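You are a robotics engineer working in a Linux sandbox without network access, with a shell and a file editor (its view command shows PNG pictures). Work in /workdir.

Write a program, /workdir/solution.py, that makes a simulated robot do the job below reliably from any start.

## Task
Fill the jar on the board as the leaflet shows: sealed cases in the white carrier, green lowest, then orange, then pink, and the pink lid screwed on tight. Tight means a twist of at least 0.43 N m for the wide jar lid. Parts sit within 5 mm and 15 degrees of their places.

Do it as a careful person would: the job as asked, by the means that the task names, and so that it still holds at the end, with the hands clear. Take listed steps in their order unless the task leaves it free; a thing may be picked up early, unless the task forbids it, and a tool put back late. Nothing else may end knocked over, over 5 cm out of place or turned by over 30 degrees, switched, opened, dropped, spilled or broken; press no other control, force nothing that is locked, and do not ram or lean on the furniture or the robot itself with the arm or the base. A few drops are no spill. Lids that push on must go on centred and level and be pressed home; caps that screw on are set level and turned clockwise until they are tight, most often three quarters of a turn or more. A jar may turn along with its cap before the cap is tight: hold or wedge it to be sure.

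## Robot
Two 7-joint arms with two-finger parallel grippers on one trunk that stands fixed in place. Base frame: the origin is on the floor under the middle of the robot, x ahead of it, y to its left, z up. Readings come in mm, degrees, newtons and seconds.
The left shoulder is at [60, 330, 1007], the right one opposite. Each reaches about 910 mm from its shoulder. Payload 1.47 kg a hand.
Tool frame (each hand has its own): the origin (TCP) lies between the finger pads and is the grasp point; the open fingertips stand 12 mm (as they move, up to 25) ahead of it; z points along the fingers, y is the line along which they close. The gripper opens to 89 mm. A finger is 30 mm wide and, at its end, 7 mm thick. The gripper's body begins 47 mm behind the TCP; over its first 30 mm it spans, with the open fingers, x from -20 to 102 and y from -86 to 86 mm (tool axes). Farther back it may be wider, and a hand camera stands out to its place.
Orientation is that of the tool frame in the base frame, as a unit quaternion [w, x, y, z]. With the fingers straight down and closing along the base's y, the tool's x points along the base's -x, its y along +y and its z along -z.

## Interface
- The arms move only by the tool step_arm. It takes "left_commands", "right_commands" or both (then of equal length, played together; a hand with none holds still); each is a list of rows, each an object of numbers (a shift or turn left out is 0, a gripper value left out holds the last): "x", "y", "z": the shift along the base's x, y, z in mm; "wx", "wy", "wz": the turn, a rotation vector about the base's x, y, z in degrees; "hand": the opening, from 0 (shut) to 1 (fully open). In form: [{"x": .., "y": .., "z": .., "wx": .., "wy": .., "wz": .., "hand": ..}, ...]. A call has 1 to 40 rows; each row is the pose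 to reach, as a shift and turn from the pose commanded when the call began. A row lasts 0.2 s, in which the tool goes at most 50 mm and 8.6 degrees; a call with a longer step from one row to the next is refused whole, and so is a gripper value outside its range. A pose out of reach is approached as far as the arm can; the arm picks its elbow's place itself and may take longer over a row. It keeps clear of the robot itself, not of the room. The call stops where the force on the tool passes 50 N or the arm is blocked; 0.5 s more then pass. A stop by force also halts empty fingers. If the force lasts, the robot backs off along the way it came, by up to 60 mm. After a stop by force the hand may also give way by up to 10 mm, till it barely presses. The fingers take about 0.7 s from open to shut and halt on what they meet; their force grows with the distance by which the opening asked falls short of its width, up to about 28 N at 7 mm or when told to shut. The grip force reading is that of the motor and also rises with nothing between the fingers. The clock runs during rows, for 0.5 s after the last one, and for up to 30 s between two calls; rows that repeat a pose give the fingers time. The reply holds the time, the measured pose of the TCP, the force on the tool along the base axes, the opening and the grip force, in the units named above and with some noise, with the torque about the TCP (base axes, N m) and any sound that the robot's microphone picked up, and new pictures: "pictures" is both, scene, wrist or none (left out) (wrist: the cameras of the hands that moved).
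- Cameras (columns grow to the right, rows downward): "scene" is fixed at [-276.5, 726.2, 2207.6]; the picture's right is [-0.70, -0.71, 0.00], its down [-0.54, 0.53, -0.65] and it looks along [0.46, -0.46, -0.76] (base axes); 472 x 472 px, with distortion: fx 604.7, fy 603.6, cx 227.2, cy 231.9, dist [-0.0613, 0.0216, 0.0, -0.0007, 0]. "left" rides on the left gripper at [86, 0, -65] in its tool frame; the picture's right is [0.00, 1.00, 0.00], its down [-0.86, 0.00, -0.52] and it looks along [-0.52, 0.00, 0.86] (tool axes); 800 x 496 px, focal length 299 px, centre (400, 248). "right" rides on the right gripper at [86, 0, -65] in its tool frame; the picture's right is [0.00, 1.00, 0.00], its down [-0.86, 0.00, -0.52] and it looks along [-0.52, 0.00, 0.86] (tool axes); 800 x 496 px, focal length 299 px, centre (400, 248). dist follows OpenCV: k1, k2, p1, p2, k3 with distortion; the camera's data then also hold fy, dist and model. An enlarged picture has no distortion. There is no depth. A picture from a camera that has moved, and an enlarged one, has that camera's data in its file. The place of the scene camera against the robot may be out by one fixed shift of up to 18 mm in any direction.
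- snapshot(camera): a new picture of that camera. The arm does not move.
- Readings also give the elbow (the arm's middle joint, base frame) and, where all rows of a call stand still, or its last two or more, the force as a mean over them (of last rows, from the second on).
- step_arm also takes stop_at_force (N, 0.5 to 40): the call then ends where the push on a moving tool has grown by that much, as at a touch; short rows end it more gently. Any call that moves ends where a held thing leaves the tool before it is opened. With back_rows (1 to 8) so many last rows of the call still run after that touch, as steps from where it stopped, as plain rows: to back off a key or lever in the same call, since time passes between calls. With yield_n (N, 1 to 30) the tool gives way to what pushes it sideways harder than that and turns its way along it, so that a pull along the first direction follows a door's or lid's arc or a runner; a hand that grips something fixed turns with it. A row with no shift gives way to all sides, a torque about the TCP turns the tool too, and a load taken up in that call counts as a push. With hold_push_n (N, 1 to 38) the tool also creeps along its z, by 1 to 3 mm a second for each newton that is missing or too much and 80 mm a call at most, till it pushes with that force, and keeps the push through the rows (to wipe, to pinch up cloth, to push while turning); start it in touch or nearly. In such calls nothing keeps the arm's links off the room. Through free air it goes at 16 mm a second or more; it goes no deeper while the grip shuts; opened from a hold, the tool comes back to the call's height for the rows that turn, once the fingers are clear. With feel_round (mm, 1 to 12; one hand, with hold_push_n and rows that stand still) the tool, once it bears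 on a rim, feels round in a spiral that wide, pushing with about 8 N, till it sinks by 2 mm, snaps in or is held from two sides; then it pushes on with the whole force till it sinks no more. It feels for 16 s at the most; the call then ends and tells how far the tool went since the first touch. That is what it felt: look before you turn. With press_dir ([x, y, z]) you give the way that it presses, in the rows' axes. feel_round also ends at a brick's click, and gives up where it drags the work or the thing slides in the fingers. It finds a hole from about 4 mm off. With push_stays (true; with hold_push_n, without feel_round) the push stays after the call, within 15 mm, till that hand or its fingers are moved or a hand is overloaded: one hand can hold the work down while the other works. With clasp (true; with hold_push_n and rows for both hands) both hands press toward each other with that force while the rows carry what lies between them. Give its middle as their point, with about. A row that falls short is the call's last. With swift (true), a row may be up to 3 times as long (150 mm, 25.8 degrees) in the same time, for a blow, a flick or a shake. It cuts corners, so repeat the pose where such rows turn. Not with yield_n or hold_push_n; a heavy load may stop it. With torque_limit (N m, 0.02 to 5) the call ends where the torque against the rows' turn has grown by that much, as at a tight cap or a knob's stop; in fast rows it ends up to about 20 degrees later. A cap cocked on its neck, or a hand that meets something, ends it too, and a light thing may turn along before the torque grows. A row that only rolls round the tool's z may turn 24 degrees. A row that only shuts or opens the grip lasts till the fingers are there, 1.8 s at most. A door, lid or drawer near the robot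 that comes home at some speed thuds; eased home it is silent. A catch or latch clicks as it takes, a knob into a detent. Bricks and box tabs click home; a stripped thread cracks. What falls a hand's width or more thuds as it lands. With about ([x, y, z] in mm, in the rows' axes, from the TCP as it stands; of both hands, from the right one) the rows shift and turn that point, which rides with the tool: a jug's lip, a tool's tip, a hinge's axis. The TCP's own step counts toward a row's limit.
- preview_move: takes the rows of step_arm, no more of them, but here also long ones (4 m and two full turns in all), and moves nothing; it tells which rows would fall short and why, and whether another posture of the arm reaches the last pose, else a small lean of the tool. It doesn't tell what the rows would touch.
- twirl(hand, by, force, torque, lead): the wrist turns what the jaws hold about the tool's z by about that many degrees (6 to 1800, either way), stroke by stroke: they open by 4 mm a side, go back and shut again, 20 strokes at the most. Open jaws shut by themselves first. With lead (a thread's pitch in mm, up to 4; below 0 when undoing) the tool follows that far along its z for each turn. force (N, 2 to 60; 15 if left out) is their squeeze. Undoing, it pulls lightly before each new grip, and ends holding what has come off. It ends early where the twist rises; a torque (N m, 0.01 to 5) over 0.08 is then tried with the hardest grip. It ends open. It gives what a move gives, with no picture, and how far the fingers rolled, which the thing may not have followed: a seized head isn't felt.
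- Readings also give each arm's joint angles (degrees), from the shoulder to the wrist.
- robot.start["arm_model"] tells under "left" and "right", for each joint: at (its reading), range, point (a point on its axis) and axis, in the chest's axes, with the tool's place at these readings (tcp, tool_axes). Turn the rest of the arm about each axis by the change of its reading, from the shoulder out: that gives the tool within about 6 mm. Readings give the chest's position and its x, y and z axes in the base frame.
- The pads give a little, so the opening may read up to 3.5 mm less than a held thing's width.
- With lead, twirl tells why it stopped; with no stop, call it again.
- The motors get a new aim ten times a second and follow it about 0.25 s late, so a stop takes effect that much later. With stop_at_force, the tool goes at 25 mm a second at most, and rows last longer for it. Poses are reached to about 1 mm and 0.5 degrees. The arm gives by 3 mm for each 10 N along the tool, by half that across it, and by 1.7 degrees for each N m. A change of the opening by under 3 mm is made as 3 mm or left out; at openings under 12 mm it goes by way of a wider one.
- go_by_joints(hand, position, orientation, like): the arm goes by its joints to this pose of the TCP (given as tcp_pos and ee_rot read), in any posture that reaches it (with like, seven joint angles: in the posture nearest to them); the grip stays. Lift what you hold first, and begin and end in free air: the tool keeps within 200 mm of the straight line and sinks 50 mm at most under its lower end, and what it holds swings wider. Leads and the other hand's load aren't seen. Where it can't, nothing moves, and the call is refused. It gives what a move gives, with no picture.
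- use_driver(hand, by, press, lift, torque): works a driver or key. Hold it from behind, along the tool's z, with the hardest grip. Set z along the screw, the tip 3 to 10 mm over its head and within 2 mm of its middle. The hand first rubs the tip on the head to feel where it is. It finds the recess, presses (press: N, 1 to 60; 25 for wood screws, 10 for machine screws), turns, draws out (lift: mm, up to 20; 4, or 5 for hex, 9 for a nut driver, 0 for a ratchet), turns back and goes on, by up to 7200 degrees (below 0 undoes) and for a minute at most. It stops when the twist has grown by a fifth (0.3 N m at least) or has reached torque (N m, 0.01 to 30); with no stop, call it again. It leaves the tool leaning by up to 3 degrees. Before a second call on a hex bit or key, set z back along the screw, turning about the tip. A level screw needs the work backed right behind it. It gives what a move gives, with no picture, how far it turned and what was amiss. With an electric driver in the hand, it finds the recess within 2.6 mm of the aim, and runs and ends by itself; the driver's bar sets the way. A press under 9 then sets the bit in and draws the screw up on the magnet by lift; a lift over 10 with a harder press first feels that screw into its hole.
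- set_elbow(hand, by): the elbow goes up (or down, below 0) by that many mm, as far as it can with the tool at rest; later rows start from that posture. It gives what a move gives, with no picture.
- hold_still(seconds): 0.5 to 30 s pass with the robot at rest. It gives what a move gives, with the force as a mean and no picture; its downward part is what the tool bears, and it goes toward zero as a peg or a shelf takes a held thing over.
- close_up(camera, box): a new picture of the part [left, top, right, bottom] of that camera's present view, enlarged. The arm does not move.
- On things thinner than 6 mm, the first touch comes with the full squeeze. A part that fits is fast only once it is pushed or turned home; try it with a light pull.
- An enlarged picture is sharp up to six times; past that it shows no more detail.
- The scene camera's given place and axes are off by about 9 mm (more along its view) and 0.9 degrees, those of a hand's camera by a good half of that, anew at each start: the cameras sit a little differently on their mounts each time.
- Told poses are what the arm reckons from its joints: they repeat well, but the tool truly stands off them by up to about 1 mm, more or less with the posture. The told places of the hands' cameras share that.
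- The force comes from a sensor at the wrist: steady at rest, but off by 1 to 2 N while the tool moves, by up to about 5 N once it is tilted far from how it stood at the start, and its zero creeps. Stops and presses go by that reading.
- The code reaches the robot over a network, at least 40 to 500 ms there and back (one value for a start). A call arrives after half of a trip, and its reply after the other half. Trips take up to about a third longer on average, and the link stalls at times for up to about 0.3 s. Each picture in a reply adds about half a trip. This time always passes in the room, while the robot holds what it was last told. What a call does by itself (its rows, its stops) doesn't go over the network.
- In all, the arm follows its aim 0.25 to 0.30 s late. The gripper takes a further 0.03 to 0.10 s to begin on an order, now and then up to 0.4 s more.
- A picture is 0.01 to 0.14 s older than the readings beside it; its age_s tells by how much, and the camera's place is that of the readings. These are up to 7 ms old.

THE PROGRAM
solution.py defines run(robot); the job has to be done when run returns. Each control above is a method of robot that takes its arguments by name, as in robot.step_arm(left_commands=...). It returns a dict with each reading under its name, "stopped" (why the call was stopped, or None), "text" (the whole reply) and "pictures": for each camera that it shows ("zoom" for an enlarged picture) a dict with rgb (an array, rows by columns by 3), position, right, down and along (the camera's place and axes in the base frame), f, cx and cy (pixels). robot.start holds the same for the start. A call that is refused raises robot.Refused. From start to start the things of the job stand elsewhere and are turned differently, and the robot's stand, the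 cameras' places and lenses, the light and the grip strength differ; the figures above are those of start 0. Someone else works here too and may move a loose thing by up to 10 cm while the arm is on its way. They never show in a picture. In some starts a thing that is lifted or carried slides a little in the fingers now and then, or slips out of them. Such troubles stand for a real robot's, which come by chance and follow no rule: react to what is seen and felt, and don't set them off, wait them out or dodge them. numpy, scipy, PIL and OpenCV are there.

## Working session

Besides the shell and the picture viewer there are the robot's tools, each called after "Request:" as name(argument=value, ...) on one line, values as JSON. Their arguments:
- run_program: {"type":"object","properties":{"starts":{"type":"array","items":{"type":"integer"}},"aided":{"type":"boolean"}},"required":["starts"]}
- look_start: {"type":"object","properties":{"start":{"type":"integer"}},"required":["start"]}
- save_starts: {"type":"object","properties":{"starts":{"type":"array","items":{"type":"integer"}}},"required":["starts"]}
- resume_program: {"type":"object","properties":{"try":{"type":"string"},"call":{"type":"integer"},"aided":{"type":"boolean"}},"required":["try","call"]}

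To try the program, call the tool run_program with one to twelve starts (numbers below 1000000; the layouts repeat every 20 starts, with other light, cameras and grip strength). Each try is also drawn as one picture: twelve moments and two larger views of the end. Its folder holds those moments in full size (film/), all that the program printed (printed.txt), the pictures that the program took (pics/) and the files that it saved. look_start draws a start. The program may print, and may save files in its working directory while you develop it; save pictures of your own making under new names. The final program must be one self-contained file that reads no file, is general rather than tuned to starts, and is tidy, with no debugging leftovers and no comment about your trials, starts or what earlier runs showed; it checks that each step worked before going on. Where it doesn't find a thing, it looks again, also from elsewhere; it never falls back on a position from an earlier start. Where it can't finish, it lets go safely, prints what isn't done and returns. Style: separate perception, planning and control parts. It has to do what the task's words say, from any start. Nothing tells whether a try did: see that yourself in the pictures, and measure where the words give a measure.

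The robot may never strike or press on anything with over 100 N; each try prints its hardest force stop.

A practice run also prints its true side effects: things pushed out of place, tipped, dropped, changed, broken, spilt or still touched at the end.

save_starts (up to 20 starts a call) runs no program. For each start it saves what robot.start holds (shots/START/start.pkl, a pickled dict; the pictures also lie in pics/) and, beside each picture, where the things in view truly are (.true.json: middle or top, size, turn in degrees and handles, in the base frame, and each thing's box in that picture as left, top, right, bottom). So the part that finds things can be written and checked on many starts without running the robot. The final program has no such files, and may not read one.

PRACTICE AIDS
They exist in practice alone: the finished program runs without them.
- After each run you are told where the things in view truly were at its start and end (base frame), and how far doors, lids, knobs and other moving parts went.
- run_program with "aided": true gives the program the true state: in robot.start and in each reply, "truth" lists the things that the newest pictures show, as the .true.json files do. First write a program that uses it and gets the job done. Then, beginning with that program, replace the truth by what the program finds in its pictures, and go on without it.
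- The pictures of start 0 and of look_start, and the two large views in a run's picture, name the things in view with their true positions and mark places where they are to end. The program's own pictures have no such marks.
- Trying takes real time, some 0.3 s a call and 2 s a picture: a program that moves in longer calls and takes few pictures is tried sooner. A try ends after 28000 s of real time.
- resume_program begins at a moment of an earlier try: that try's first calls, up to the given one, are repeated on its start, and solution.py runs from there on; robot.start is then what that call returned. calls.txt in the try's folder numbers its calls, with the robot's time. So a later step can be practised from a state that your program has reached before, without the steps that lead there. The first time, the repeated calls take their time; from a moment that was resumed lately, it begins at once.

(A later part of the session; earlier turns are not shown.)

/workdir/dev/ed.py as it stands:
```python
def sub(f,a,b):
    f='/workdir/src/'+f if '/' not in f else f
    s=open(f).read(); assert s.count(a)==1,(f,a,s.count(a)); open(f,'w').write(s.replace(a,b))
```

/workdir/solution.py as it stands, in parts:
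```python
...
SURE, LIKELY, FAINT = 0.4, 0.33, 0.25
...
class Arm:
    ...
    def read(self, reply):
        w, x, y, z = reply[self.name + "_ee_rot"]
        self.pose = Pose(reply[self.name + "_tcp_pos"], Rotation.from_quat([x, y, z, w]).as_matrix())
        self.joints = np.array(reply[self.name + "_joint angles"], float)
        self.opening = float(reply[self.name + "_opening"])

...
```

Request:
resume_program(try="043_start722", call=91)

```text
start 722: the program ran to its end; ended at 472 s after 131 calls; force stops 0; side effects: none; picture: runs/046_start722/film.png
truly, at the start (base frame, mm): case carrier middle [305.0, -40.0, 805.0], turned -60.0 degrees; sealed case middle [483.0, 63.0, 770.0], turned -178.0 degrees; sealed case middle [413.0, 238.0, 770.0], turned 17.0 degrees; sealed case middle [302.0, -174.0, 770.0], turned -80.0 degrees; sealed case middle [305.0, 120.0, 770.0], turned 88.0 degrees; sealed case middle [404.0, -151.0, 770.0], turned -37.0 degrees; sealed case middle [250.0, -270.0, 770.0], turned 55.0 degrees; sealed case middle [521.0, 141.0, 767.0], turned -69.0 degrees; sealed case middle [390.0, 74.0, 770.0], turned -93.0 degrees; sealed case middle [244.0, 232.0, 770.0], turned -176.0 degrees; wide jar lid middle [407.0, -303.0, 782.0], turned -87.0 degrees; jar lid middle [605.0, -98.0, 859.0], turned -160.0 degrees; wide jar middle [437.0, -40.0, 810.0], turned -90.0 degrees; jar leaflet middle [620.0, -375.0, 883.0], turned -90.0 degrees; knobbed jar middle [605.0, -98.0, 800.0], turned -160.0 degrees; jar board middle [377.0, -40.0, 759.0], turned -90.0 degrees
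truly, at the end (base frame, mm): case carrier middle [440.0, -40.0, 809.0], turned 60.0 degrees; sealed case middle [412.0, -40.0, 778.0], turned -86.0 degrees; sealed case middle [453.0, -15.0, 778.0], turned 150.0 degrees; sealed case middle [452.0, -62.0, 778.0], turned 30.0 degrees; sealed case middle [305.0, 120.0, 770.0], turned 88.0 degrees; sealed case middle [404.0, -151.0, 770.0], turned -37.0 degrees; sealed case middle [250.0, -270.0, 770.0], turned 55.0 degrees; sealed case middle [390.0, 74.0, 770.0], turned -93.0 degrees; sealed case middle [244.0, 232.0, 770.0], turned -176.0 degrees; wide jar lid middle [407.0, -303.0, 782.0], turned -87.0 degrees; wide jar middle [438.0, -40.0, 810.0], turned -90.0 degrees; jar board middle [377.0, -40.0, 759.0], turned -90.0 degrees; jar lid middle [605.0, -98.0, 859.0], turned -160.0 degrees; knobbed jar middle [605.0, -98.0, 800.0], turned -160.0 degrees; earplug middle [689.0, -102.0, 775.0], turned -79.0 degrees; case lid middle [695.0, -100.0, 784.0], turned to -0.0 degrees (shut 0.0, open 170.0)
truly, parts that move: case lid turns from 0 (shut) to 170 (open) degrees: -0 at the start, -0 to -0 on the way, -0 at the end; case lid turns from 0 (shut) to 170 (open) degrees: -0 at the start, -0 to -0 on the way, -0 at the end; case lid turns from 0 (shut) to 170 (open) degrees: -0 at the start, -0 to -0 on the way, -0 at the end; case lid turns from 0 (shut) to 170 (open) degrees: -0 at the start, -0 to -0 on the way, -0 at the end; case lid turns from 0 (shut) to 170 (open) degrees: -0 at the start, -0 to -0 on the way, -0 at the end; case lid turns from 0 (shut) to 170 (open) degrees: -0 at the start, -0 to -0 on the way, -0 at the end
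[120] Trouble: no carrier was found.

    ~~~~^^
  File "solution.py", line 2524, in stop
    if len(self.scene.packed)>=3: raise RuntimeError('enough')
                                  ^^^^^^^^^^^^^^^^^^^^^^^^^^^^
RuntimeError: enough

calls 222 robot s 471.4 real s 643
```

```bash
cd /workdir && grep -v ' [lr] step\| [lr] go_b\| view ' runs/046_start722/log.txt | cut -c1-200 | head -150
```

```text
[ 91   0.0] state {'left': (array([ 280.1,  390.2, 1280.2]), 88.8), 'right': (array([451.3, -17.9, 925.6]), 38.9)}
[ 91   0.0] ===== survey
[ 95 167.9]    measure_mount sup 0.93 [ -2.6  -0.  -12.4] yaw -0.2 tilt 0.8
[ 96 167.9]    measure_mount sup 0.92 [-1.7 -3.   5.2] yaw -0.2 tilt 0.2
[ 96 167.9]    find_board sup 0.48 [437.3 -40.8 759.1] yaw -0.1 tilt 0.0
[ 99 174.4]    measure_mount sup 0.94 [ -2.5   0.2 -12.5] yaw -0.2 tilt 0.9
[103 180.1]    measure_mount sup 0.92 [-1.7 -3.   5.2] yaw -0.2 tilt 0.2
[104 180.1]    fit_jar sup 0.34 [436.8 -40.2 760.4] yaw -0.1 tilt 0.0
[104 180.1]    fit_jar sup 0.41 [437.  -40.5 759.7] yaw -0.1 tilt 0.0
[104 180.1]    spot carrier sup 0.23 [ 408.  -292.5  761.7] yaw -170.1 tilt 0.0 rested [ 408.6 -294.8  759.7] 
[104 180.1]    spot lid sup 0.79 [ 404.6 -301.6  759.9] yaw 0.0 tilt 0.9 rested [ 404.7 -301.8  759.7] 
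[104 180.1]    spot orange sup 0.78 [ 403.9 -154.5  763.7] yaw -121.2 tilt 6.1 rested [ 402.5 -150.7  768.8] seal 0.18
[104 180.1]    spot orange sup 0.75 [ 247.7 -272.5  766.3] yaw -34.6 tilt 0.2 rested [ 248.2 -269.7  768.8] seal 0.31
[104 180.1]    spot orange sup 0.71 [304.3 119.3 770.3] yaw -2.0 tilt 0.6 rested [304.3 119.4 768.8] seal 0.38
[104 180.1]    spot pink sup 0.59 [539.  142.8 735.3] yaw -157.9 tilt 24.6 rested [521.  139.4 764.6] seal 0.63
[104 180.1]    spot pink sup 0.82 [391.9  72.6 760.3] yaw 177.1 tilt 6.5 rested [390.   73.4 768.8] seal 0.43
[104 180.1]    spot pink sup 0.48 [241.  236.8 759.5] yaw 97.0 tilt 17.9 rested [242.4 234.2 766.1] seal 0.46
[104 180.1]    spot carrier sup 0.22 [380.4   2.2 759.6] yaw -158.8 tilt 0.0 rested [380.4   2.1 759.7] 
[104 180.1]    spot lid sup 0.73 [ 406.1 -302.7  761. ] yaw 0.0 tilt 0.6 rested [ 406.5 -303.2  759.7] 
[104 180.1]    spot orange sup 0.69 [ 406.5 -150.9  762. ] yaw -129.4 tilt 1.8 rested [ 404.6 -151.3  768.8] seal 0.40
[104 180.1]    spot orange sup 0.83 [305.3 120.7 769.2] yaw -2.5 tilt 0.5 rested [305.3 121.  768.8] seal 0.52
[104 180.1]    spot orange sup 0.82 [ 249.5 -269.4  771.3] yaw -34.7 tilt 1.0 rested [ 249.  -270.1  768.8] seal 0.57
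[104 180.1]    spot pink sup 0.80 [526.  147.6 759. ] yaw -157.4 tilt 26.3 rested [522.2 141.8 764.9] seal 0.76
[104 180.1]    spot pink sup 0.75 [392.   78.3 764.4] yaw 177.1 tilt 1.2 rested [390.9  74.8 768.8] seal 0.51
[104 180.1] ===== place_carrier
[107 194.3]    measure_mount sup 0.94 [ -2.5   0.2 -12.5] yaw -0.2 tilt 0.9
[107 194.3]    spot carrier sup 0.24 [375.1  -1.3 760.3] yaw -147.4 tilt 0.0 rested [375.2  -1.5 759.7] 
[107 194.3]    spot lid sup 0.77 [ 404.2 -301.9  759.6] yaw -0.0 tilt 0.9 rested [ 404.2 -301.8  759.7] 
[107 194.3]    spot orange sup 0.79 [ 403.6 -154.7  763.6] yaw -121.9 tilt 6.2 rested [ 402.2 -150.7  768.8] seal 0.17
[107 194.3]    spot orange sup 0.71 [ 247.1 -273.5  765.7] yaw -37.6 tilt 2.4 rested [ 247.7 -270.   768.8] seal 0.36
[107 194.3]    spot orange sup 0.75 [304.  119.6 770.2] yaw -1.5 tilt 0.6 rested [304.  119.7 768.8] seal 0.38
[107 194.3]    spot pink sup 0.59 [538.2 142.8 736.1] yaw -158.5 tilt 24.5 rested [520.7 139.6 764.5] seal 0.60
[107 194.3]    spot pink sup 0.82 [392.2  72.5 757.9] yaw 176.9 tilt 7.5 rested [389.7  73.4 768.8] seal 0.40
[107 194.3]    spot pink sup 0.47 [239.2 241.1 748.6] yaw 93.7 tilt 0.9 rested [243.4 233.  768.8] seal 0.44
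[110 205.4]    measure_mount sup 0.92 [-1.6 -3.1  5.2] yaw -0.2 tilt 0.2
[110 205.4]    spot carrier sup 0.22 [611.9 179.2 759.6] yaw 180.0 tilt 0.0 rested [621.8 191.  748.7] 
[110 205.4]    spot lid sup 0.72 [ 406.2 -303.1  761.3] yaw -0.0 tilt 0.6 rested [ 406.6 -303.7  759.7] 
[110 205.4]    spot orange sup 0.70 [ 407.2 -151.   760.6] yaw -128.7 tilt 2.5 rested [ 404.8 -151.5  768.8] seal 0.41
[110 205.4]    spot orange sup 0.82 [305.5 119.9 769.3] yaw -2.6 tilt 0.3 rested [305.5 120.3 768.8] seal 0.54
[110 205.4]    spot orange sup 0.83 [ 249.8 -269.5  772.3] yaw -34.6 tilt 0.9 rested [ 249.1 -270.6  768.8] seal 0.57
[110 205.4]    spot pink sup 0.81 [525.6 146.4 759.5] yaw -157.7 tilt 26.9 rested [522.  140.9 765. ] seal 0.77
[110 205.4]    spot pink sup 0.76 [391.8  76.8 765.6] yaw 176.3 tilt 2.6 rested [391.   74.2 768.8] seal 0.50
[112 215.1]    spot carrier sup 0.22 [ 308.4 -241.1  759.7] yaw 176.8 tilt 0.0 rested [ 308.4 -241.1  759.7] 
[112 215.1]    spot lid sup 0.70 [ 406.8 -301.9  760.2] yaw -0.0 tilt 0.8 rested [ 406.9 -302.   759.7] 
[112 215.1]    spot orange sup 0.81 [ 249.1 -268.9  768.2] yaw -33.7 tilt 2.1 rested [ 249.2 -268.8  768.8] seal 0.49
[112 215.1]    spot orange sup 0.69 [ 405.5 -149.2  766.1] yaw -127.8 tilt 2.2 rested [ 404.9 -149.8  768.8] seal 0.50
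[115 223.1]    spot carrier sup 0.21 [130.4 326.6 760.5] yaw 132.1 tilt 0.0 rested [123.8 333.1 748.7] 
[115 223.1]    spot orange sup 0.73 [305.2 118.8 769.6] yaw -3.6 tilt 6.1 rested [305.1 118.7 768.8] seal 0.41
[115 223.1]    spot pink sup 0.75 [529.2 139.1 750.7] yaw -156.6 tilt 25.8 rested [520.8 139.1 764.8] seal 0.74
[115 223.1]    spot pink sup 0.54 [242.1 233.6 764.2] yaw 101.1 tilt 29.1 rested [242.4 233.3 765.3] seal 0.22
[115 223.1]    spot pink sup 0.76 [391.5  71.  762.4] yaw 178.7 tilt 7.6 rested [390.1  72.3 768.8] seal 0.50
[117 229.8]    spot carrier sup 0.19 [140.4 282.7 760.3] yaw 125.3 tilt 0.0 rested [129.7 293.8 748.7] 
[117 229.8]    spot orange sup 0.70 [303.7 121.6 763.5] yaw -2.7 tilt 2.4 rested [306.1 118.9 768.8] seal 0.02
[117 229.8]    spot orange sup 0.76 [ 402.6 -153.3  764.3] yaw -127.9 tilt 0.4 rested [ 403.3 -151.8  768.8] seal 0.30
[117 229.8]    spot orange sup 0.75 [ 246.3 -273.   765.1] yaw -34.7 tilt 0.7 rested [ 248.6 -270.5  768.8] seal 0.36
[117 229.8]    spot pink sup 0.68 [242.9 233.5 764.7] yaw 94.6 tilt 2.6 rested [245.5 230.1 768.8] seal 0.23
[117 229.8]    spot pink sup 0.49 [386.   82.6 745.2] yaw 174.6 tilt 1.4 rested [390.6  74.2 768.8] seal 0.19
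[117 229.8]    spot pink sup 0.65 [525.6 152.5 743.3] yaw -156.7 tilt 23.1 rested [521.5 141.  764.2] seal 0.60
[120 240.5]    spot carrier sup 0.21 [ 462.6 -154.7  759.3] yaw -129.1 tilt 0.0 rested [ 462.6 -154.6  759.7] 
[120 240.5]    spot orange sup 0.79 [ 250.  -268.7  768.8] yaw -32.8 tilt 0.1 rested [ 250.  -268.7  768.8] seal 0.33
[120 240.5]    spot orange sup 0.83 [ 404.6 -150.6  768.3] yaw -127.6 tilt 1.7 rested [ 404.6 -150.4  768.8] seal 0.42
[120 240.5]    spot orange sup 0.70 [306.2 121.4 770.1] yaw -2.2 tilt 0.6 rested [305.7 122.1 768.8] seal 0.66
[120 240.5]    spot pink sup 0.71 [390.8  76.9 765.8] yaw 176.5 tilt 2.4 rested [391.1  75.8 768.8] seal 0.63
[120 240.5] PRINT Trouble: no carrier was found.
[120 240.5] ===== recover
[123 250.8]    find_carrier_in_jar sup 0.62 [3.6 1.2 4.1] yaw -179.9 tilt 0.0
[123 250.8]    BAYS 1 g1: 0° -1.5 -1.1 z0.5 t1 s0.69 l0.65 | g2: -1° 0.2 0.3 z0.1 t1 s0.67 l-0.00
[123 250.8]    fit_jar sup 0.55 [438.3 -40.5 760.6] yaw 0.5 tilt 0.0
[123 250.8]    CARRIER [-2.3 -1.2 -0.8] yaw -0.5 tilt 0.0 
[131 269.3]    fit ['carrier'] sup 0.55 [440.1 -39.2 764.9] yaw 179.5 tilt 0.0 moved [-0.5  0.1  1.1 -0.  -0.  -0.5]
[131 269.3]    BAYS 2 g1: 1° -1.4 -1.4 z0.3 t1 s0.69 l0.65 | g2: 0° -0.1 0.8 z0.4 t1 s0.74 l0.44
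[131 269.3]    BAYS 2 g1: 1° -2.0 -1.0 z-0.1 t1 s0.71 l0.56 | g2: 0° 0.4 1.0 z0.4 t0 s0.57 l0.20
[131 269.3]    BAYS 2 g0: -10° 0.0 0.1 z-0.0 t0 s0.02 l-0.29 | g1: 1° -1.8 -0.3 z0.2 t0 s0.66 l0.22 | g2: 1° 0.8 0.5 z-0.0 t1 s0.58 l-0.01
[131 269.3]    BAYS 2 g1: 0° -1.2 -0.4 z0.4 t0 s0.54 l-0.02 | g2: -0° 0.5 -0.2 z0.1 t1 s0.75 l0.64
[131 269.3]    carve green 4 free 37880 odd 0
[131 269.3] ===== pack_case
[134 283.4]    spot lid sup 0.78 [ 404.8 -302.   759.6] yaw -0.0 tilt 0.8 rested [ 404.5 -300.9  760.6] 
[134 283.4]    spot orange sup 0.71 [ 405.  -158.8  759.2] yaw -124.2 tilt 3.4 rested [ 402.2 -150.8  769.7] seal 0.13
[134 283.4]    spot orange sup 0.74 [ 247.7 -272.7  766.3] yaw -34.8 tilt 0.6 rested [ 248.3 -268.9  769.7] seal 0.26
[134 283.4]    spot orange sup 0.75 [303.7 119.6 769.2] yaw -1.2 tilt 5.8 rested [303.7 119.6 769.7] seal 0.39
[134 283.4]    spot pink sup 0.58 [539.  142.  735.8] yaw -159.4 tilt 24.2 rested [520.9 138.7 765.2] seal 0.64
[134 283.4]    spot pink sup 0.83 [391.8  72.4 760.3] yaw 177.3 tilt 5.1 rested [389.7  73.2 769.7] seal 0.42
[134 283.4]    spot pink sup 0.54 [241.1 236.5 759.1] yaw 96.8 tilt 15.0 rested [243.  233.1 767.9] seal 0.47
[138 292.0]    spot lid sup 0.74 [ 406.  -302.9  761.2] yaw -0.0 tilt 0.4 rested [ 406.1 -303.2  760.6] 
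[138 292.0]    spot orange sup 0.69 [ 406.6 -151.1  761.1] yaw -129.3 tilt 1.9 rested [ 404.3 -151.7  769.7] seal 0.37
[138 292.0]    spot orange sup 0.84 [305.1 120.8 768.7] yaw -2.3 tilt 0.7 rested [305.2 119.9 769.7] seal 0.54
[138 292.0]    spot orange sup 0.78 [ 249.5 -269.6  771.6] yaw -34.4 tilt 0.5 rested [ 249.  -270.2  769.7] seal 0.53
[138 292.0]    spot pink sup 0.77 [525.9 148.2 758.3] yaw -156.4 tilt 26.6 rested [521.1 140.7 765.9] seal 0.77
[138 292.0]    spot pink sup 0.75 [391.8  78.3 763.8] yaw 176.7 tilt 0.9 rested [390.4  73.7 769.7] seal 0.51
[140 296.7]    spot lid sup 0.71 [ 407.  -302.1  760.7] yaw -0.0 tilt 1.9 rested [ 407.  -302.1  760.6] 
[140 296.7]    spot orange sup 0.82 [ 249.1 -269.2  768.5] yaw -33.6 tilt 2.0 rested [ 249.4 -269.   769.7] seal 0.48
[140 296.7]    spot orange sup 0.70 [ 405.4 -149.5  766.9] yaw -127.7 tilt 2.0 rested [ 404.8 -150.1  769.7] seal 0.47
[143 301.8]    spot green sup 0.25 [739.9  62.4 745.4] yaw 60.4 tilt 89.9 rested [713.7  67.2 767.6] seal 0.00
[143 301.8]    spot orange sup 0.74 [305.  118.7 769.6] yaw -1.6 tilt 2.0 rested [305.  118.7 769.7] seal 0.41
[143 301.8]    spot pink sup 0.72 [530.9 138.6 748.3] yaw -155.4 tilt 24.8 rested [520.6 138.6 765.5] seal 0.72
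[143 301.8]    spot pink sup 0.57 [242.2 233.6 764.2] yaw 100.2 tilt 29.7 rested [242.7 232.9 766.4] seal 0.19
[143 301.8]    spot pink sup 0.79 [392.   70.4 761.6] yaw 178.4 tilt 7.6 rested [390.2  72.1 769.7] seal 0.48
[145 306.8]    spot green sup 0.16 [747.3  84.4 725.9] yaw 42.8 tilt 90.1 rested [715.3  70.3 767.2] seal 0.00
[145 306.8]    spot orange sup 0.72 [303.7 121.4 763.2] yaw -2.1 tilt 2.8 rested [306.6 118.2 769.7] seal -0.00
[145 306.8]    spot orange sup 0.75 [ 402.4 -153.4  764.6] yaw -128.1 tilt 0.2 rested [ 403.2 -151.7  769.7] seal 0.30
[145 306.8]    spot orange sup 0.71 [ 247.3 -271.8  767. ] yaw -34.5 tilt 0.7 rested [ 249.  -270.   769.7] seal 0.39
[145 306.8]    spot pink sup 0.70 [242.1 234.5 763.3] yaw 94.9 tilt 2.1 rested [246.1 229.3 769.7] seal 0.26
[145 306.8]    spot pink sup 0.52 [386.3  82.1 745.4] yaw 174.9 tilt 0.7 rested [391.   73.5 769.7] seal 0.20
[145 306.8]    spot pink sup 0.64 [525.  151.1 745. ] yaw -157.7 tilt 23.4 rested [521.1 140.1 765.1] seal 0.62
[148 315.7]    spot orange sup 0.78 [ 249.  -269.5  768.4] yaw -33.8 tilt 0.8 rested [ 249.7 -268.6  769.7] seal 0.34
[148 315.7]    spot orange sup 0.83 [ 404.4 -151.5  767.6] yaw -127.9 tilt 1.5 rested [ 404.5 -150.8  769.7] seal 0.41
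[148 315.7]    spot orange sup 0.70 [306.2 120.9 769.8] yaw -2.2 tilt 0.3 rested [306.1 121.  769.7] seal 0.65
[148 315.7]    spot pink sup 0.72 [390.8  76.4 765.7] yaw 176.3 tilt 2.5 rested [391.1  74.9 769.7] seal 0.60
[148 315.7]    spot green sup 0.21 [772.5  61.1 717.2] yaw 45.2 tilt 89.9 rested [712.8  66.4 767.3] seal 0.00
[148 315.7]    spot green sup 0.25 [739.9  62.4 745.4] yaw 60.4 tilt 89.9 rested [713.7  67.2 767.6] seal 0.00
[148 315.7]    spot green sup 0.16 [747.3  84.4 725.9] yaw 42.8 tilt 90.1 rested [715.3  70.3 767.2] seal 0.00
[148 315.7]    plan case_move 1.9s ('left', 'green', '[715.3  70.3 767.2] yaw 42.8 tilt 90.1', 'grip', 'w 35 slant 2 tip [0. 1. 0.]', 'bay', None, 'goal', '[296.7 -41.7 777.9] yaw 0.0 tilt 90.0')
[152 331.5]    spot green sup 0.24 [739.7  46.5 706.5] yaw 7.1 tilt 90.0 rested [717.7  66.8 771. ] seal 0.00
[152 331.5]    fit ['green'] sup 0.45 [714.2  68.1 765.1] yaw 47.7 tilt 89.5 moved [-1.1 -2.1 -2.1 -1.2  0.4  6. ]
[153 331.5]    spot green sup 0.18 [736.9  48.6 714.5] yaw 6.7 tilt 89.8 rested [717.6  66.5 771. ] seal 0.00
[153 331.5]    fit ['green'] sup 0.39 [714.2  68.5 765.8] yaw 50.9 tilt 89.4 moved [ 0.8 -0.3 -1.7  1.2 -1.2  1.5]
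[156 341.5]    spot lid sup 0.78 [ 404.7 -301.9  759.5] yaw 0.0 tilt 0.8 rested [ 404.4 -300.7  760.6] 
[156 341.5]    spot green sup 0.22 [770.4  61.6 718.8] yaw 45.2 tilt 90.0 rested [712.6  66.6 767.3] seal 0.00
[156 341.5]    spot orange sup 0.73 [ 405.  -158.8  758.9] yaw -126.9 tilt 1.2 rested [ 402.1 -150.7  769.7] seal 0.13
[156 341.5]    spot orange sup 0.74 [ 248.2 -270.5  768. ] yaw -33.3 tilt 0.8 rested [ 248.5 -268.6  769.7] seal 0.25
[156 341.5]    spot orange sup 0.74 [303.8 119.7 769. ] yaw -0.7 tilt 6.8 rested [303.8 119.7 769.7] seal 0.38
[156 341.5]    spot pink sup 0.62 [538.2 142.2 736.5] yaw -158.1 tilt 25.3 rested [520.3 138.9 765.7] seal 0.59
[156 341.5]    spot pink sup 0.83 [392.   72.6 760. ] yaw 177.1 tilt 5.9 rested [389.7  73.4 769.7] seal 0.42
[156 341.5]    spot pink sup 0.57 [240.  239.1 751.6] yaw 93.8 tilt 0.4 rested [243.8 232.  769.7] seal 0.46
[159 349.7]    spot lid sup 0.72 [ 405.7 -303.   760.9] yaw 0.0 tilt 0.5 rested [ 405.8 -303.1  760.6] 
[159 349.7]    spot orange sup 0.73 [ 406.  -150.9  761.9] yaw -128.4 tilt 2.0 rested [ 403.8 -151.5  769.7] seal 0.39
[159 349.7]    spot orange sup 0.83 [305.  121.  768.1] yaw -2.3 tilt 1.2 rested [305.1 119.5 769.7] seal 0.55
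[159 349.7]    spot orange sup 0.81 [ 249.5 -269.5  772.2] yaw -34.4 tilt 0.4 rested [ 249.  -270.2  769.7] seal 0.52
[159 349.7]    spot pink sup 0.77 [526.6 149.2 756.8] yaw -156.8 tilt 26.4 rested [520.8 140.3 765.8] seal 0.80
[159 349.7]    spot pink sup 0.74 [391.4  77.5 764.6] yaw 177.0 tilt 1.1 rested [390.2  73.6 769.7] seal 0.49
[161 354.4]    spot lid sup 0.71 [ 406.8 -302.   760.8] yaw 0.0 tilt 1.8 rested [ 406.9 -302.1  760.6] 
[161 354.4]    spot orange sup 0.77 [ 249.4 -268.9  769.1] yaw -34.6 tilt 0.9 rested [ 249.5 -268.8  769.7] seal 0.47
[161 354.4]    spot orange sup 0.78 [ 405.4 -148.9  769.9] yaw 59.9 tilt 151.8 rested [ 404.1 -150.3  776.1] seal 0.46
[164 359.5]    spot green sup 0.26 [740.8  63.6 745.2] yaw 62.7 tilt 90.0 rested [714.2  68.3 767.7] seal 0.00
[164 359.5]    spot orange sup 0.74 [304.6 119.  770.3] yaw -2.4 tilt 0.4 rested [304.6 119.  769.7] seal 0.42
[164 359.5]    spot pink sup 0.74 [529.5 139.  750.5] yaw -156.5 tilt 25.8 rested [520.4 139.  765.7] seal 0.70
[164 359.5]    spot pink sup 0.49 [239.1 237.5 750.4] yaw 94.3 tilt 19.0 rested [242.6 233.2 765.7] seal 0.23
[164 359.5]    spot pink sup 0.78 [391.8  70.8 761.6] yaw 178.1 tilt 6.5 rested [390.1  72.4 769.7] seal 0.48
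[166 364.4]    spot green sup 0.18 [745.5  82.6 729.3] yaw 46.0 tilt 90.0 rested [716.   69.7 767.2] seal 0.00
[166 364.4]    spot orange sup 0.69 [303.8 121.2 763.8] yaw -2.9 tilt 2.3 rested [306.4 118.3 769.7] seal -0.03
[166 364.4]    spot orange sup 0.78 [ 402.6 -153.4  764.8] yaw -127.9 tilt 0.5 rested [ 403.3 -151.8  769.7] seal 0.29
[166 364.4]    spot orange sup 0.72 [ 246.9 -272.4  766.4] yaw -34.5 tilt 0.6 rested [ 249.  -270.1  769.7] seal 0.39
[166 364.4]    spot pink sup 0.69 [242.7 233.6 764.2] yaw 94.3 tilt 0.6 rested [246.2 229.  769.7] seal 0.23
[166 364.4]    spot pink sup 0.53 [386.3  83.1 742.6] yaw 175.4 tilt 1.1 rested [391.6  73.5 769.7] seal 0.20
[166 364.4]    spot pink sup 0.63 [525.4 151.8 743.4] yaw -157.1 tilt 22.8 rested [521.3 140.1 764.9] seal 0.62
[169 373.5]    spot orange sup 0.77 [ 248.9 -270.1  766.9] yaw -33.3 tilt 0.6 rested [ 250.4 -268.1  769.7] seal 0.34
[169 373.5]    spot orange sup 0.82 [ 404.4 -150.7  768.2] yaw -127.3 tilt 2.2 rested [ 404.5 -150.2  769.7] seal 0.40
[169 373.5]    spot orange sup 0.73 [306.2 121.2 770.5] yaw -2.1 tilt 0.3 rested [305.9 121.6 769.7] seal 0.64
[169 373.5]    spot pink sup 0.72 [390.6  76.9 766. ] yaw 176.4 tilt 2.3 rested [390.9  75.5 769.7] seal 0.61
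[169 373.5]    spot green sup 0.22 [770.4  61.6 718.8] yaw 45.2 tilt 90.0 rested [712.6  66.6 767.3] seal 0.00
```

View /workdir/runs/046_start722/film.png

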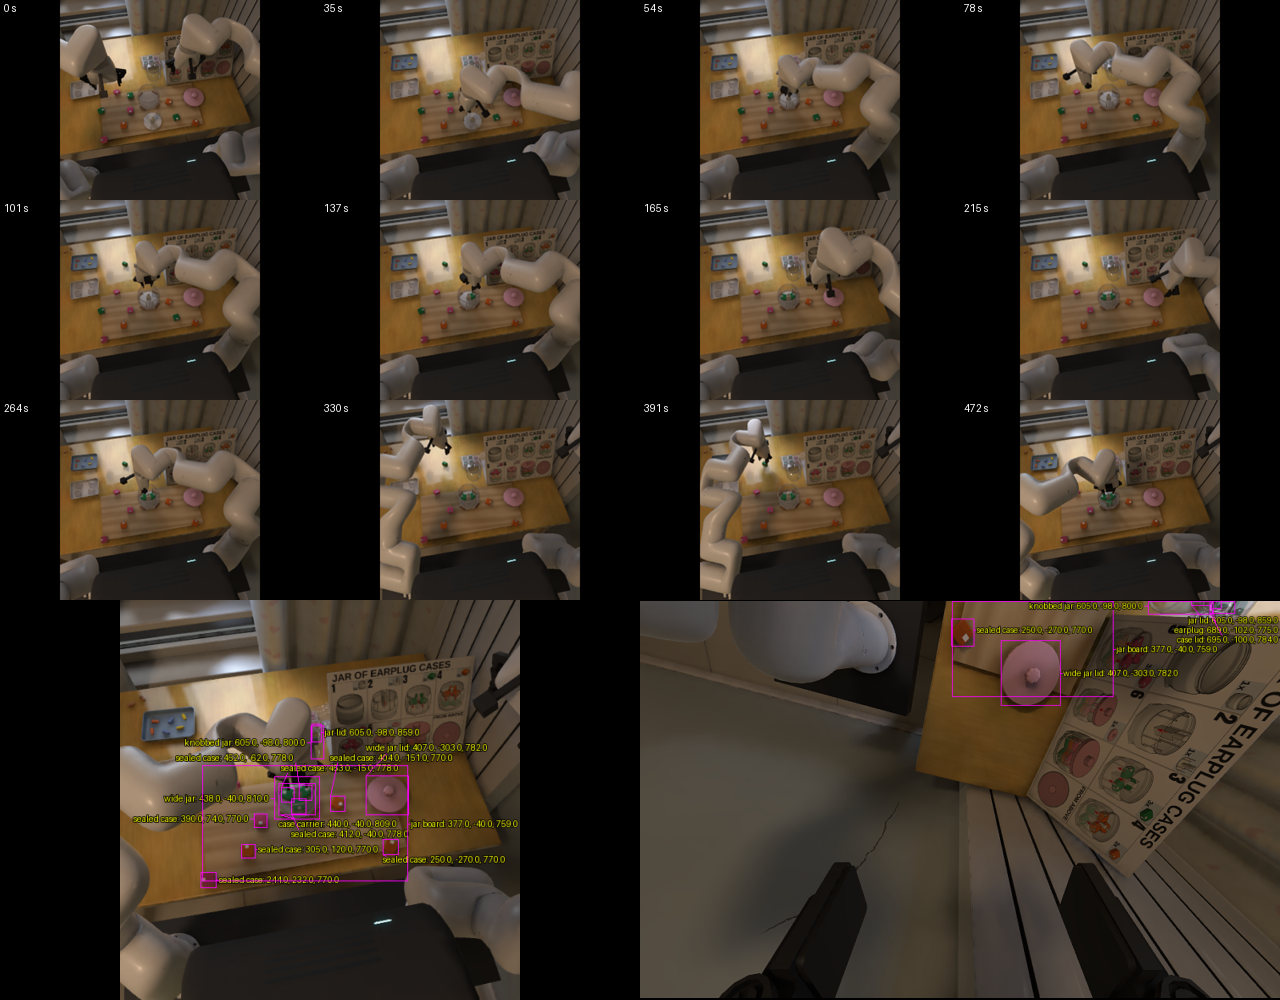

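```bash
cd /workdir && grep -v ' [lr] step\| [lr] go_b\| view \|spot orange\|spot pink\|spot lid\|spot carrier' runs/046_start722/log.txt | cut -c1-220 | awk '/^\[1[4-9]|^\[2/' | head -70; sed -n 220,262p src/k_job.py; sed -n 1,12p src/g_scene.py; sed -n 118,185p src/g_scene.py
```

```text
[143 301.8]    spot green sup 0.25 [739.9  62.4 745.4] yaw 60.4 tilt 89.9 rested [713.7  67.2 767.6] seal 0.00
[145 306.8]    spot green sup 0.16 [747.3  84.4 725.9] yaw 42.8 tilt 90.1 rested [715.3  70.3 767.2] seal 0.00
[148 315.7]    spot green sup 0.21 [772.5  61.1 717.2] yaw 45.2 tilt 89.9 rested [712.8  66.4 767.3] seal 0.00
[148 315.7]    spot green sup 0.25 [739.9  62.4 745.4] yaw 60.4 tilt 89.9 rested [713.7  67.2 767.6] seal 0.00
[148 315.7]    spot green sup 0.16 [747.3  84.4 725.9] yaw 42.8 tilt 90.1 rested [715.3  70.3 767.2] seal 0.00
[148 315.7]    plan case_move 1.9s ('left', 'green', '[715.3  70.3 767.2] yaw 42.8 tilt 90.1', 'grip', 'w 35 slant 2 tip [0. 1. 0.]', 'bay', None, 'goal', '[296.7 -41.7 777.9] yaw 0.0 tilt 90.0')
[152 331.5]    spot green sup 0.24 [739.7  46.5 706.5] yaw 7.1 tilt 90.0 rested [717.7  66.8 771. ] seal 0.00
[152 331.5]    fit ['green'] sup 0.45 [714.2  68.1 765.1] yaw 47.7 tilt 89.5 moved [-1.1 -2.1 -2.1 -1.2  0.4  6. ]
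[153 331.5]    spot green sup 0.18 [736.9  48.6 714.5] yaw 6.7 tilt 89.8 rested [717.6  66.5 771. ] seal 0.00
[153 331.5]    fit ['green'] sup 0.39 [714.2  68.5 765.8] yaw 50.9 tilt 89.4 moved [ 0.8 -0.3 -1.7  1.2 -1.2  1.5]
[156 341.5]    spot green sup 0.22 [770.4  61.6 718.8] yaw 45.2 tilt 90.0 rested [712.6  66.6 767.3] seal 0.00
[164 359.5]    spot green sup 0.26 [740.8  63.6 745.2] yaw 62.7 tilt 90.0 rested [714.2  68.3 767.7] seal 0.00
[166 364.4]    spot green sup 0.18 [745.5  82.6 729.3] yaw 46.0 tilt 90.0 rested [716.   69.7 767.2] seal 0.00
[169 373.5]    spot green sup 0.22 [770.4  61.6 718.8] yaw 45.2 tilt 90.0 rested [712.6  66.6 767.3] seal 0.00
[169 373.5]    spot green sup 0.26 [740.8  63.6 745.2] yaw 62.7 tilt 90.0 rested [714.2  68.3 767.7] seal 0.00
[169 373.5]    spot green sup 0.18 [745.5  82.6 729.3] yaw 46.0 tilt 90.0 rested [716.   69.7 767.2] seal 0.00
[169 373.5]    plan case_move 1.9s ('left', 'green', '[716.   69.7 767.2] yaw 46.0 tilt 90.0', 'grip', 'w 35 slant 2 tip [0. 1. 0.]', 'bay', None, 'goal', '[296.7 -41.7 777.9] yaw 0.0 tilt 90.0')
[175 391.5]    fit ['green'] sup 0.51 [714.4  68.5 765.7] yaw 52.6 tilt 88.8 moved [-1.6 -1.2 -1.5  0.7 -2.2  4.8]
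[183 401.1]    find_held sup 0.79 [ 0.3 -0.  24.3] yaw 89.4 tilt 89.5
[187 407.4] ===== pack_case
[187 407.4]    plan case_move 1.5s ('left', 'green', '[297.1 -42.1 778.3] yaw -0.0 tilt 89.9', 'grip', 'w 35 slant 45 tip [0.  4.9 4.9]', 'bay', None, 'goal', '[296.7 -41.7 769.7] yaw 90.0 tilt 0.0')
[188 407.4]    spot green sup 0.35 [297.5 -67.2 730.6] yaw -131.7 tilt 90.0 rested [296.7 -44.8 782. ] seal 0.00
[188 407.4]    fit ['green'] sup 0.75 [296.9 -43.  774.7] yaw 1.4 tilt 89.7 moved [-0.2 -0.9 -3.5 -0.2 -1.4  0. ]
[189 407.4]    spot green sup 0.30 [297.6 -66.1 734.7] yaw -140.4 tilt 89.9 rested [296.9 -45.3 782. ] seal 0.00
[189 407.4]    fit ['green'] sup 0.67 [296.8 -42.4 776.2] yaw 0.3 tilt 89.7 moved [-0.  -0.9 -2.1 -0.   1.  -0.1]
[189 407.4]    plan case_move 1.1s ('left', 'green', '[296.8 -41.6 778. ] yaw 0.3 tilt 89.7', 'grip', 'w 35 slant 45 tip [0.  4.9 4.9]', 'bay', None, 'goal', '[296.7 -41.7 769.7] yaw 90.0 tilt 0.0')
[192 414.3]    fit ['green'] sup 0.55 [296.7 -40.8 776.2] yaw -0.6 tilt 90.6 moved [-0.   0.8 -1.9  0.9  0.8 -0.1]
[200 430.1]    find_held sup 0.71 [-0.7 -0.1 31.1] yaw 88.7 tilt 133.6
[204 437.4] ===== pack_case
[204 437.4]    plan case_move 0.1s ('left', 'green', '[296.4 -42.4 769.9] yaw 89.9 tilt 0.2', 'grip', 1, 'bay', 0, 'goal', '[412.6 -39.  777. ] yaw 179.5 tilt 0.0')
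[206 443.7]    spot green sup 0.70 [292.8 -46.2 761. ] yaw -1.5 tilt 3.5 rested [292.8 -42.9 769.7] seal 0.45
[206 443.7]    fit ['green'] sup 0.48 [292.7 -43.3 767. ] yaw 90.2 tilt 0.9 moved [-3.7 -0.9 -3.  -0.9  0.3  0.3]
[207 443.7]    spot green sup 0.75 [292.6 -43.6 766.5] yaw 0.1 tilt 1.0 rested [292.7 -42.4 769.7] seal 0.68
[207 443.7]    fit ['green'] sup 0.77 [292.7 -42.7 768.7] yaw -0.0 tilt 0.7 moved [-0.2  0.2 -1.   0.6  0.3  1.5]
[207 443.7]    plan case_move 0.1s ('left', 'green', '[292.7 -42.3 769.7] yaw -0.0 tilt 0.0', 'grip', 2, 'bay', 0, 'goal', '[412.6 -39.  777. ] yaw 179.5 tilt 0.0')
[211 453.7]    fit ['green'] sup 0.72 [294.2 -42.9 767.9] yaw 0.0 tilt 0.4 moved [ 1.5 -0.6 -1.8  0.3  0.3  0. ]
[217 463.4]    find_held sup 0.80 [-4.1 -0.1 22.7] yaw 21.4 tilt 179.0
[217 463.4]    fit ['carrier'] sup 0.72 [438.5 -39.9 764.5] yaw 179.9 tilt 0.0 moved [-1.5 -0.7 -0.4 -0.  -0.   0.4]
[222 471.4]    fit ['carrier'] sup 0.72 [438.7 -40.  764.5] yaw 179.8 tilt 0.0 moved [ 0.1 -0.1 -0.1 -0.  -0.  -0.1]
[222 471.4]    BAYS 3 g0: 4° -0.5 0.0 z-0.2 t0 s0.75 l-0.03 | g1: 0° -1.6 -0.6 z-0.0 t1 s0.79 l0.64 | g2: -0° 0.5 0.2 z-0.1 t1 s0.77 l0.65
[222 471.4] Traceback (most recent call last):
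    def approach(self, kind, plan):
        """Hover over a thing of this kind that was just seen to be there; returns the move planned for it."""
        things, confirmed = self.search(kind), False
        for _ in range(4):
            move = plan(things)
            thing = move.thing if move else things[0]
            if move:
                hover = self.hover_for(move)
                if confirmed:
                    return move, hover
            elif confirmed:
                self.scene.forget(thing)
                raise Trouble(f"no way was found to take the {thing.name}")
            else:
                self.hover_over(thing)
            self.scene.update(self.arm.look(), within=260, expected=thing)
            confirmed = any(np.linalg.norm(seen.pose.p - thing.pose.p) < 30 for seen in self.scene.lying(kind))
            if confirmed and kind in LAYERS:
                case = self.search(kind)[0]
                self.scene.update(self.arm.look_at(case.middle, 42), kinds=[kind], expected=case)
            things = self.search(kind)[:1]
        raise Trouble(f"the {things[0].name} is not seen in the same place twice")

    def close_in(self, move):
        """Go from just before a thing till it is between the fingers."""
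        tool = move.thing.pose * move.grip
        with self.planner.trying(move.arm, tool):
            self.arm.glide(tool.backed(STAND_OFF - 12))
            if self.arm.feel(tool, 6) > 2.5:
                raise Trouble(f"the fingers met something on their way to the {move.thing.name}")

    def home_in(self, move):
        """Go from the hover to just before a loose thing, and see there how it lies."""
        arm, thing = self.arm, move.thing
        for _ in range(3):
            self.sink_toward(thing.pose * move.grip)
            with self.planner.trying(arm.name, thing.pose * move.grip):
                view = arm.look_at(thing.middle, thing.part.radius + 8)
                fit = self.scene.model(thing.kind).fit([view], thing.pose, (3, 3, 3, 6, 6, 5))
                if fit.support < SURE:
                    break
                believed, thing.pose = thing.pose, fit.pose.levelled() if fit.pose.tilt < 3.5 else fit.pose
                if (not self.planner.has_room(thing, thing.pose * move.grip, 0.5)
# =====================================================================================
# Perception: what lies where
# =====================================================================================

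# The support from which a fit is believed: of a part, of one that the jar partly hides, and of the clear jar itself.
SURE, LIKELY, FAINT = 0.4, 0.33, 0.25
HINT = 0.12  # the support from which a fit is worth a closer look
# How far off its place, in mm and degrees, a part may be: by the task, as measured, and where it is easily bettered.
ALLOWED, SEATED, NEAT = (5.0, 15.0), (4.0, 12.5), (3.4, 11.0)


@dataclass(eq=False)
            points = pose.apply(thing.part.solids[0].corners)
            on_board = self.off_board(points) < (-6 if pose.tilt > 1 else -0.3 * thing.part.radius)
            pose = pose.shifted(ray * (self.board.p[2] - BOARD_THICKNESS * ~on_board - points[:, 2]).max())
        return pose

    def spot(self, view, kind, within):
        """Fits of the loose things of a kind that a picture shows no farther off than `within`."""
        z, eye, margin = self.board.p[2], view.camera.p, self.margins[kind]
        spaces = [(solid, self.board) for solid in [JAR_BODY] + FITTINGS]
        if kind in LAYERS:
            spaces += [(LID_KNOB, lid.pose) for lid in self.lying("lid")]
        if kind in LAYERS and (self.packed or self.stray is not None):
            spaces += [(CARRIER_SPACE, carrier.pose) for carrier in self.lying("carrier")]

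        def wanted(point):
            point = np.asarray(point)
            ring = point + 0.5 * PARTS[kind].radius * heading(np.arange(0, 360, 45.0))
            return (self.off_board(point) < margin and np.linalg.norm((point - eye)[:2]) < within
                    and not any(solid.hides(at.local([point]), at.local(eye), 0)[0] for solid, at in spaces)
                    and not hidden(view, ring).any())

        if kind == "carrier":
            xs, ys = (np.arange(low - margin, high + margin, 3.0) + origin
                      for (low, high), origin in zip((BOARD_X, BOARD_Y), self.board.p))
            return [find_carrier([view], self.model(kind), z, xs, ys, wanted, self.carrier_yaw)]
        if kind == "lid":
            return [find_lid(view, z, wanted)]
        return find_cases(view, kind, z + CASE_HEIGHT / 2, wanted, lambda point: -4 < self.off_board(point) < 25)

    def update(self, view, within=np.inf, kinds=PARTS, expected=None, least=SURE):
        """Take in a picture: what it shows replaces what was known of the same things, and of an expected one."""
        self.forget(expected)
        for kind in filter(self.missing, kinds):
            fits = self.spot(view, kind, within)
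            if expected and expected.kind == kind:
                fits.append(self.model(kind).fit([view], expected.pose, (5, 5, 4, 6, 6, 6), WIDE_REACHES))
            seen = [Thing(kind, self.rested(Thing(kind, fit.pose), view.camera.p))
                    for fit in sorted(fits, key=lambda fit: -fit.support) if fit.support > least]
            distinct = []
            for thing in seen + self.lying(kind):
                if all(np.linalg.norm(thing.pose.p - other.pose.p) > thing.part.radius for other in distinct):
                    distinct.append(thing)
            self.loose = [thing for thing in self.loose if thing.kind != kind] + distinct[:self.missing(kind)]

    def read_bays(self, view, carrier, filled=None):
        """Take in how high each bay of the carrier is filled, and how its topmost case lies.

        A case that was neither there before nor just put in the place `filled` has to show its seal.
        """
        carrier_view = view.within(carrier.pose).behind((solid, Pose()) for solid in CARRIER.solids)
        for bay in BAYS:
            view = carrier_view.behind((CASE_BLOCK, pose) for place, pose in self.packed.items() if place[1] != bay)
            for layer, colour in reversed(list(enumerate(LAYERS))):
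                seat, expected = case_seat(layer, bay), (layer, bay) in (filled, *self.packed)
                bare = cover(view, colour, seat) < 0.2  # or paled by glare
                if (expected or not bare) and (layer == 0 or (layer - 1, bay) in self.packed):
                    fit = find_seated(view, colour, seat)
                    if (fit.support > SURE and fit.pose.near(seat, 9, 35)
                            and (expected or sealed(view, colour, fit.pose) > 0.1)):
                        self.packed[layer, bay] = fit.pose
                        break
                if not bare:
                    break
                self.packed.pop((layer, bay), None)

    def read_stray(self, views, carrier):
        """Take in whether a case lies amiss on the carrier or against it; returns that case, or None."""
        for view in views:  # one that fell into its place may show its seal from one side only
```

```bash
cd /workdir && python3 - <<'E'
exec(open('/workdir/dev/ed.py').read())
sub('k_job.py',"kinds=[kind], expected=case)","kinds=[kind], expected=case, least=LIKELY)")
E
./build.sh final && awk 'length>120' solution.py | wc -l && grep -n "open(\|pickle\|truth\|debug\|import " solution.py; cp -r src /tmp/src_047; cp solution.py /tmp/solution_047.py; sed -n 262,272p src/k_job.py
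```

```text
2347 lines
0
6:import collections
7:import contextlib
8:import copy
9:import functools
10:import itertools
11:import re
12:from dataclasses import dataclass, field, replace
14:import cv2
15:import numpy as np
16:from scipy import ndimage
17:from scipy.spatial import ConvexHull
18:from scipy.spatial.transform import Rotation
                if (not self.planner.has_room(thing, thing.pose * move.grip, 0.5)
                        or move.bay is not None and sealed(view, thing.kind, thing.pose) < 0.05):
                    raise Trouble(f"the {thing.name} lies otherwise than it seemed")
            if thing.pose.near(believed, 3.5, 6):
                return
        raise Trouble(f"the {thing.name} is no longer where it was seen")

    def take(self, kind, plan):
        """Pick up a loose thing of this kind; returns the move planned for it."""
        move, hover = self.approach(kind, plan)
        self.scene.forget(move.thing)
```

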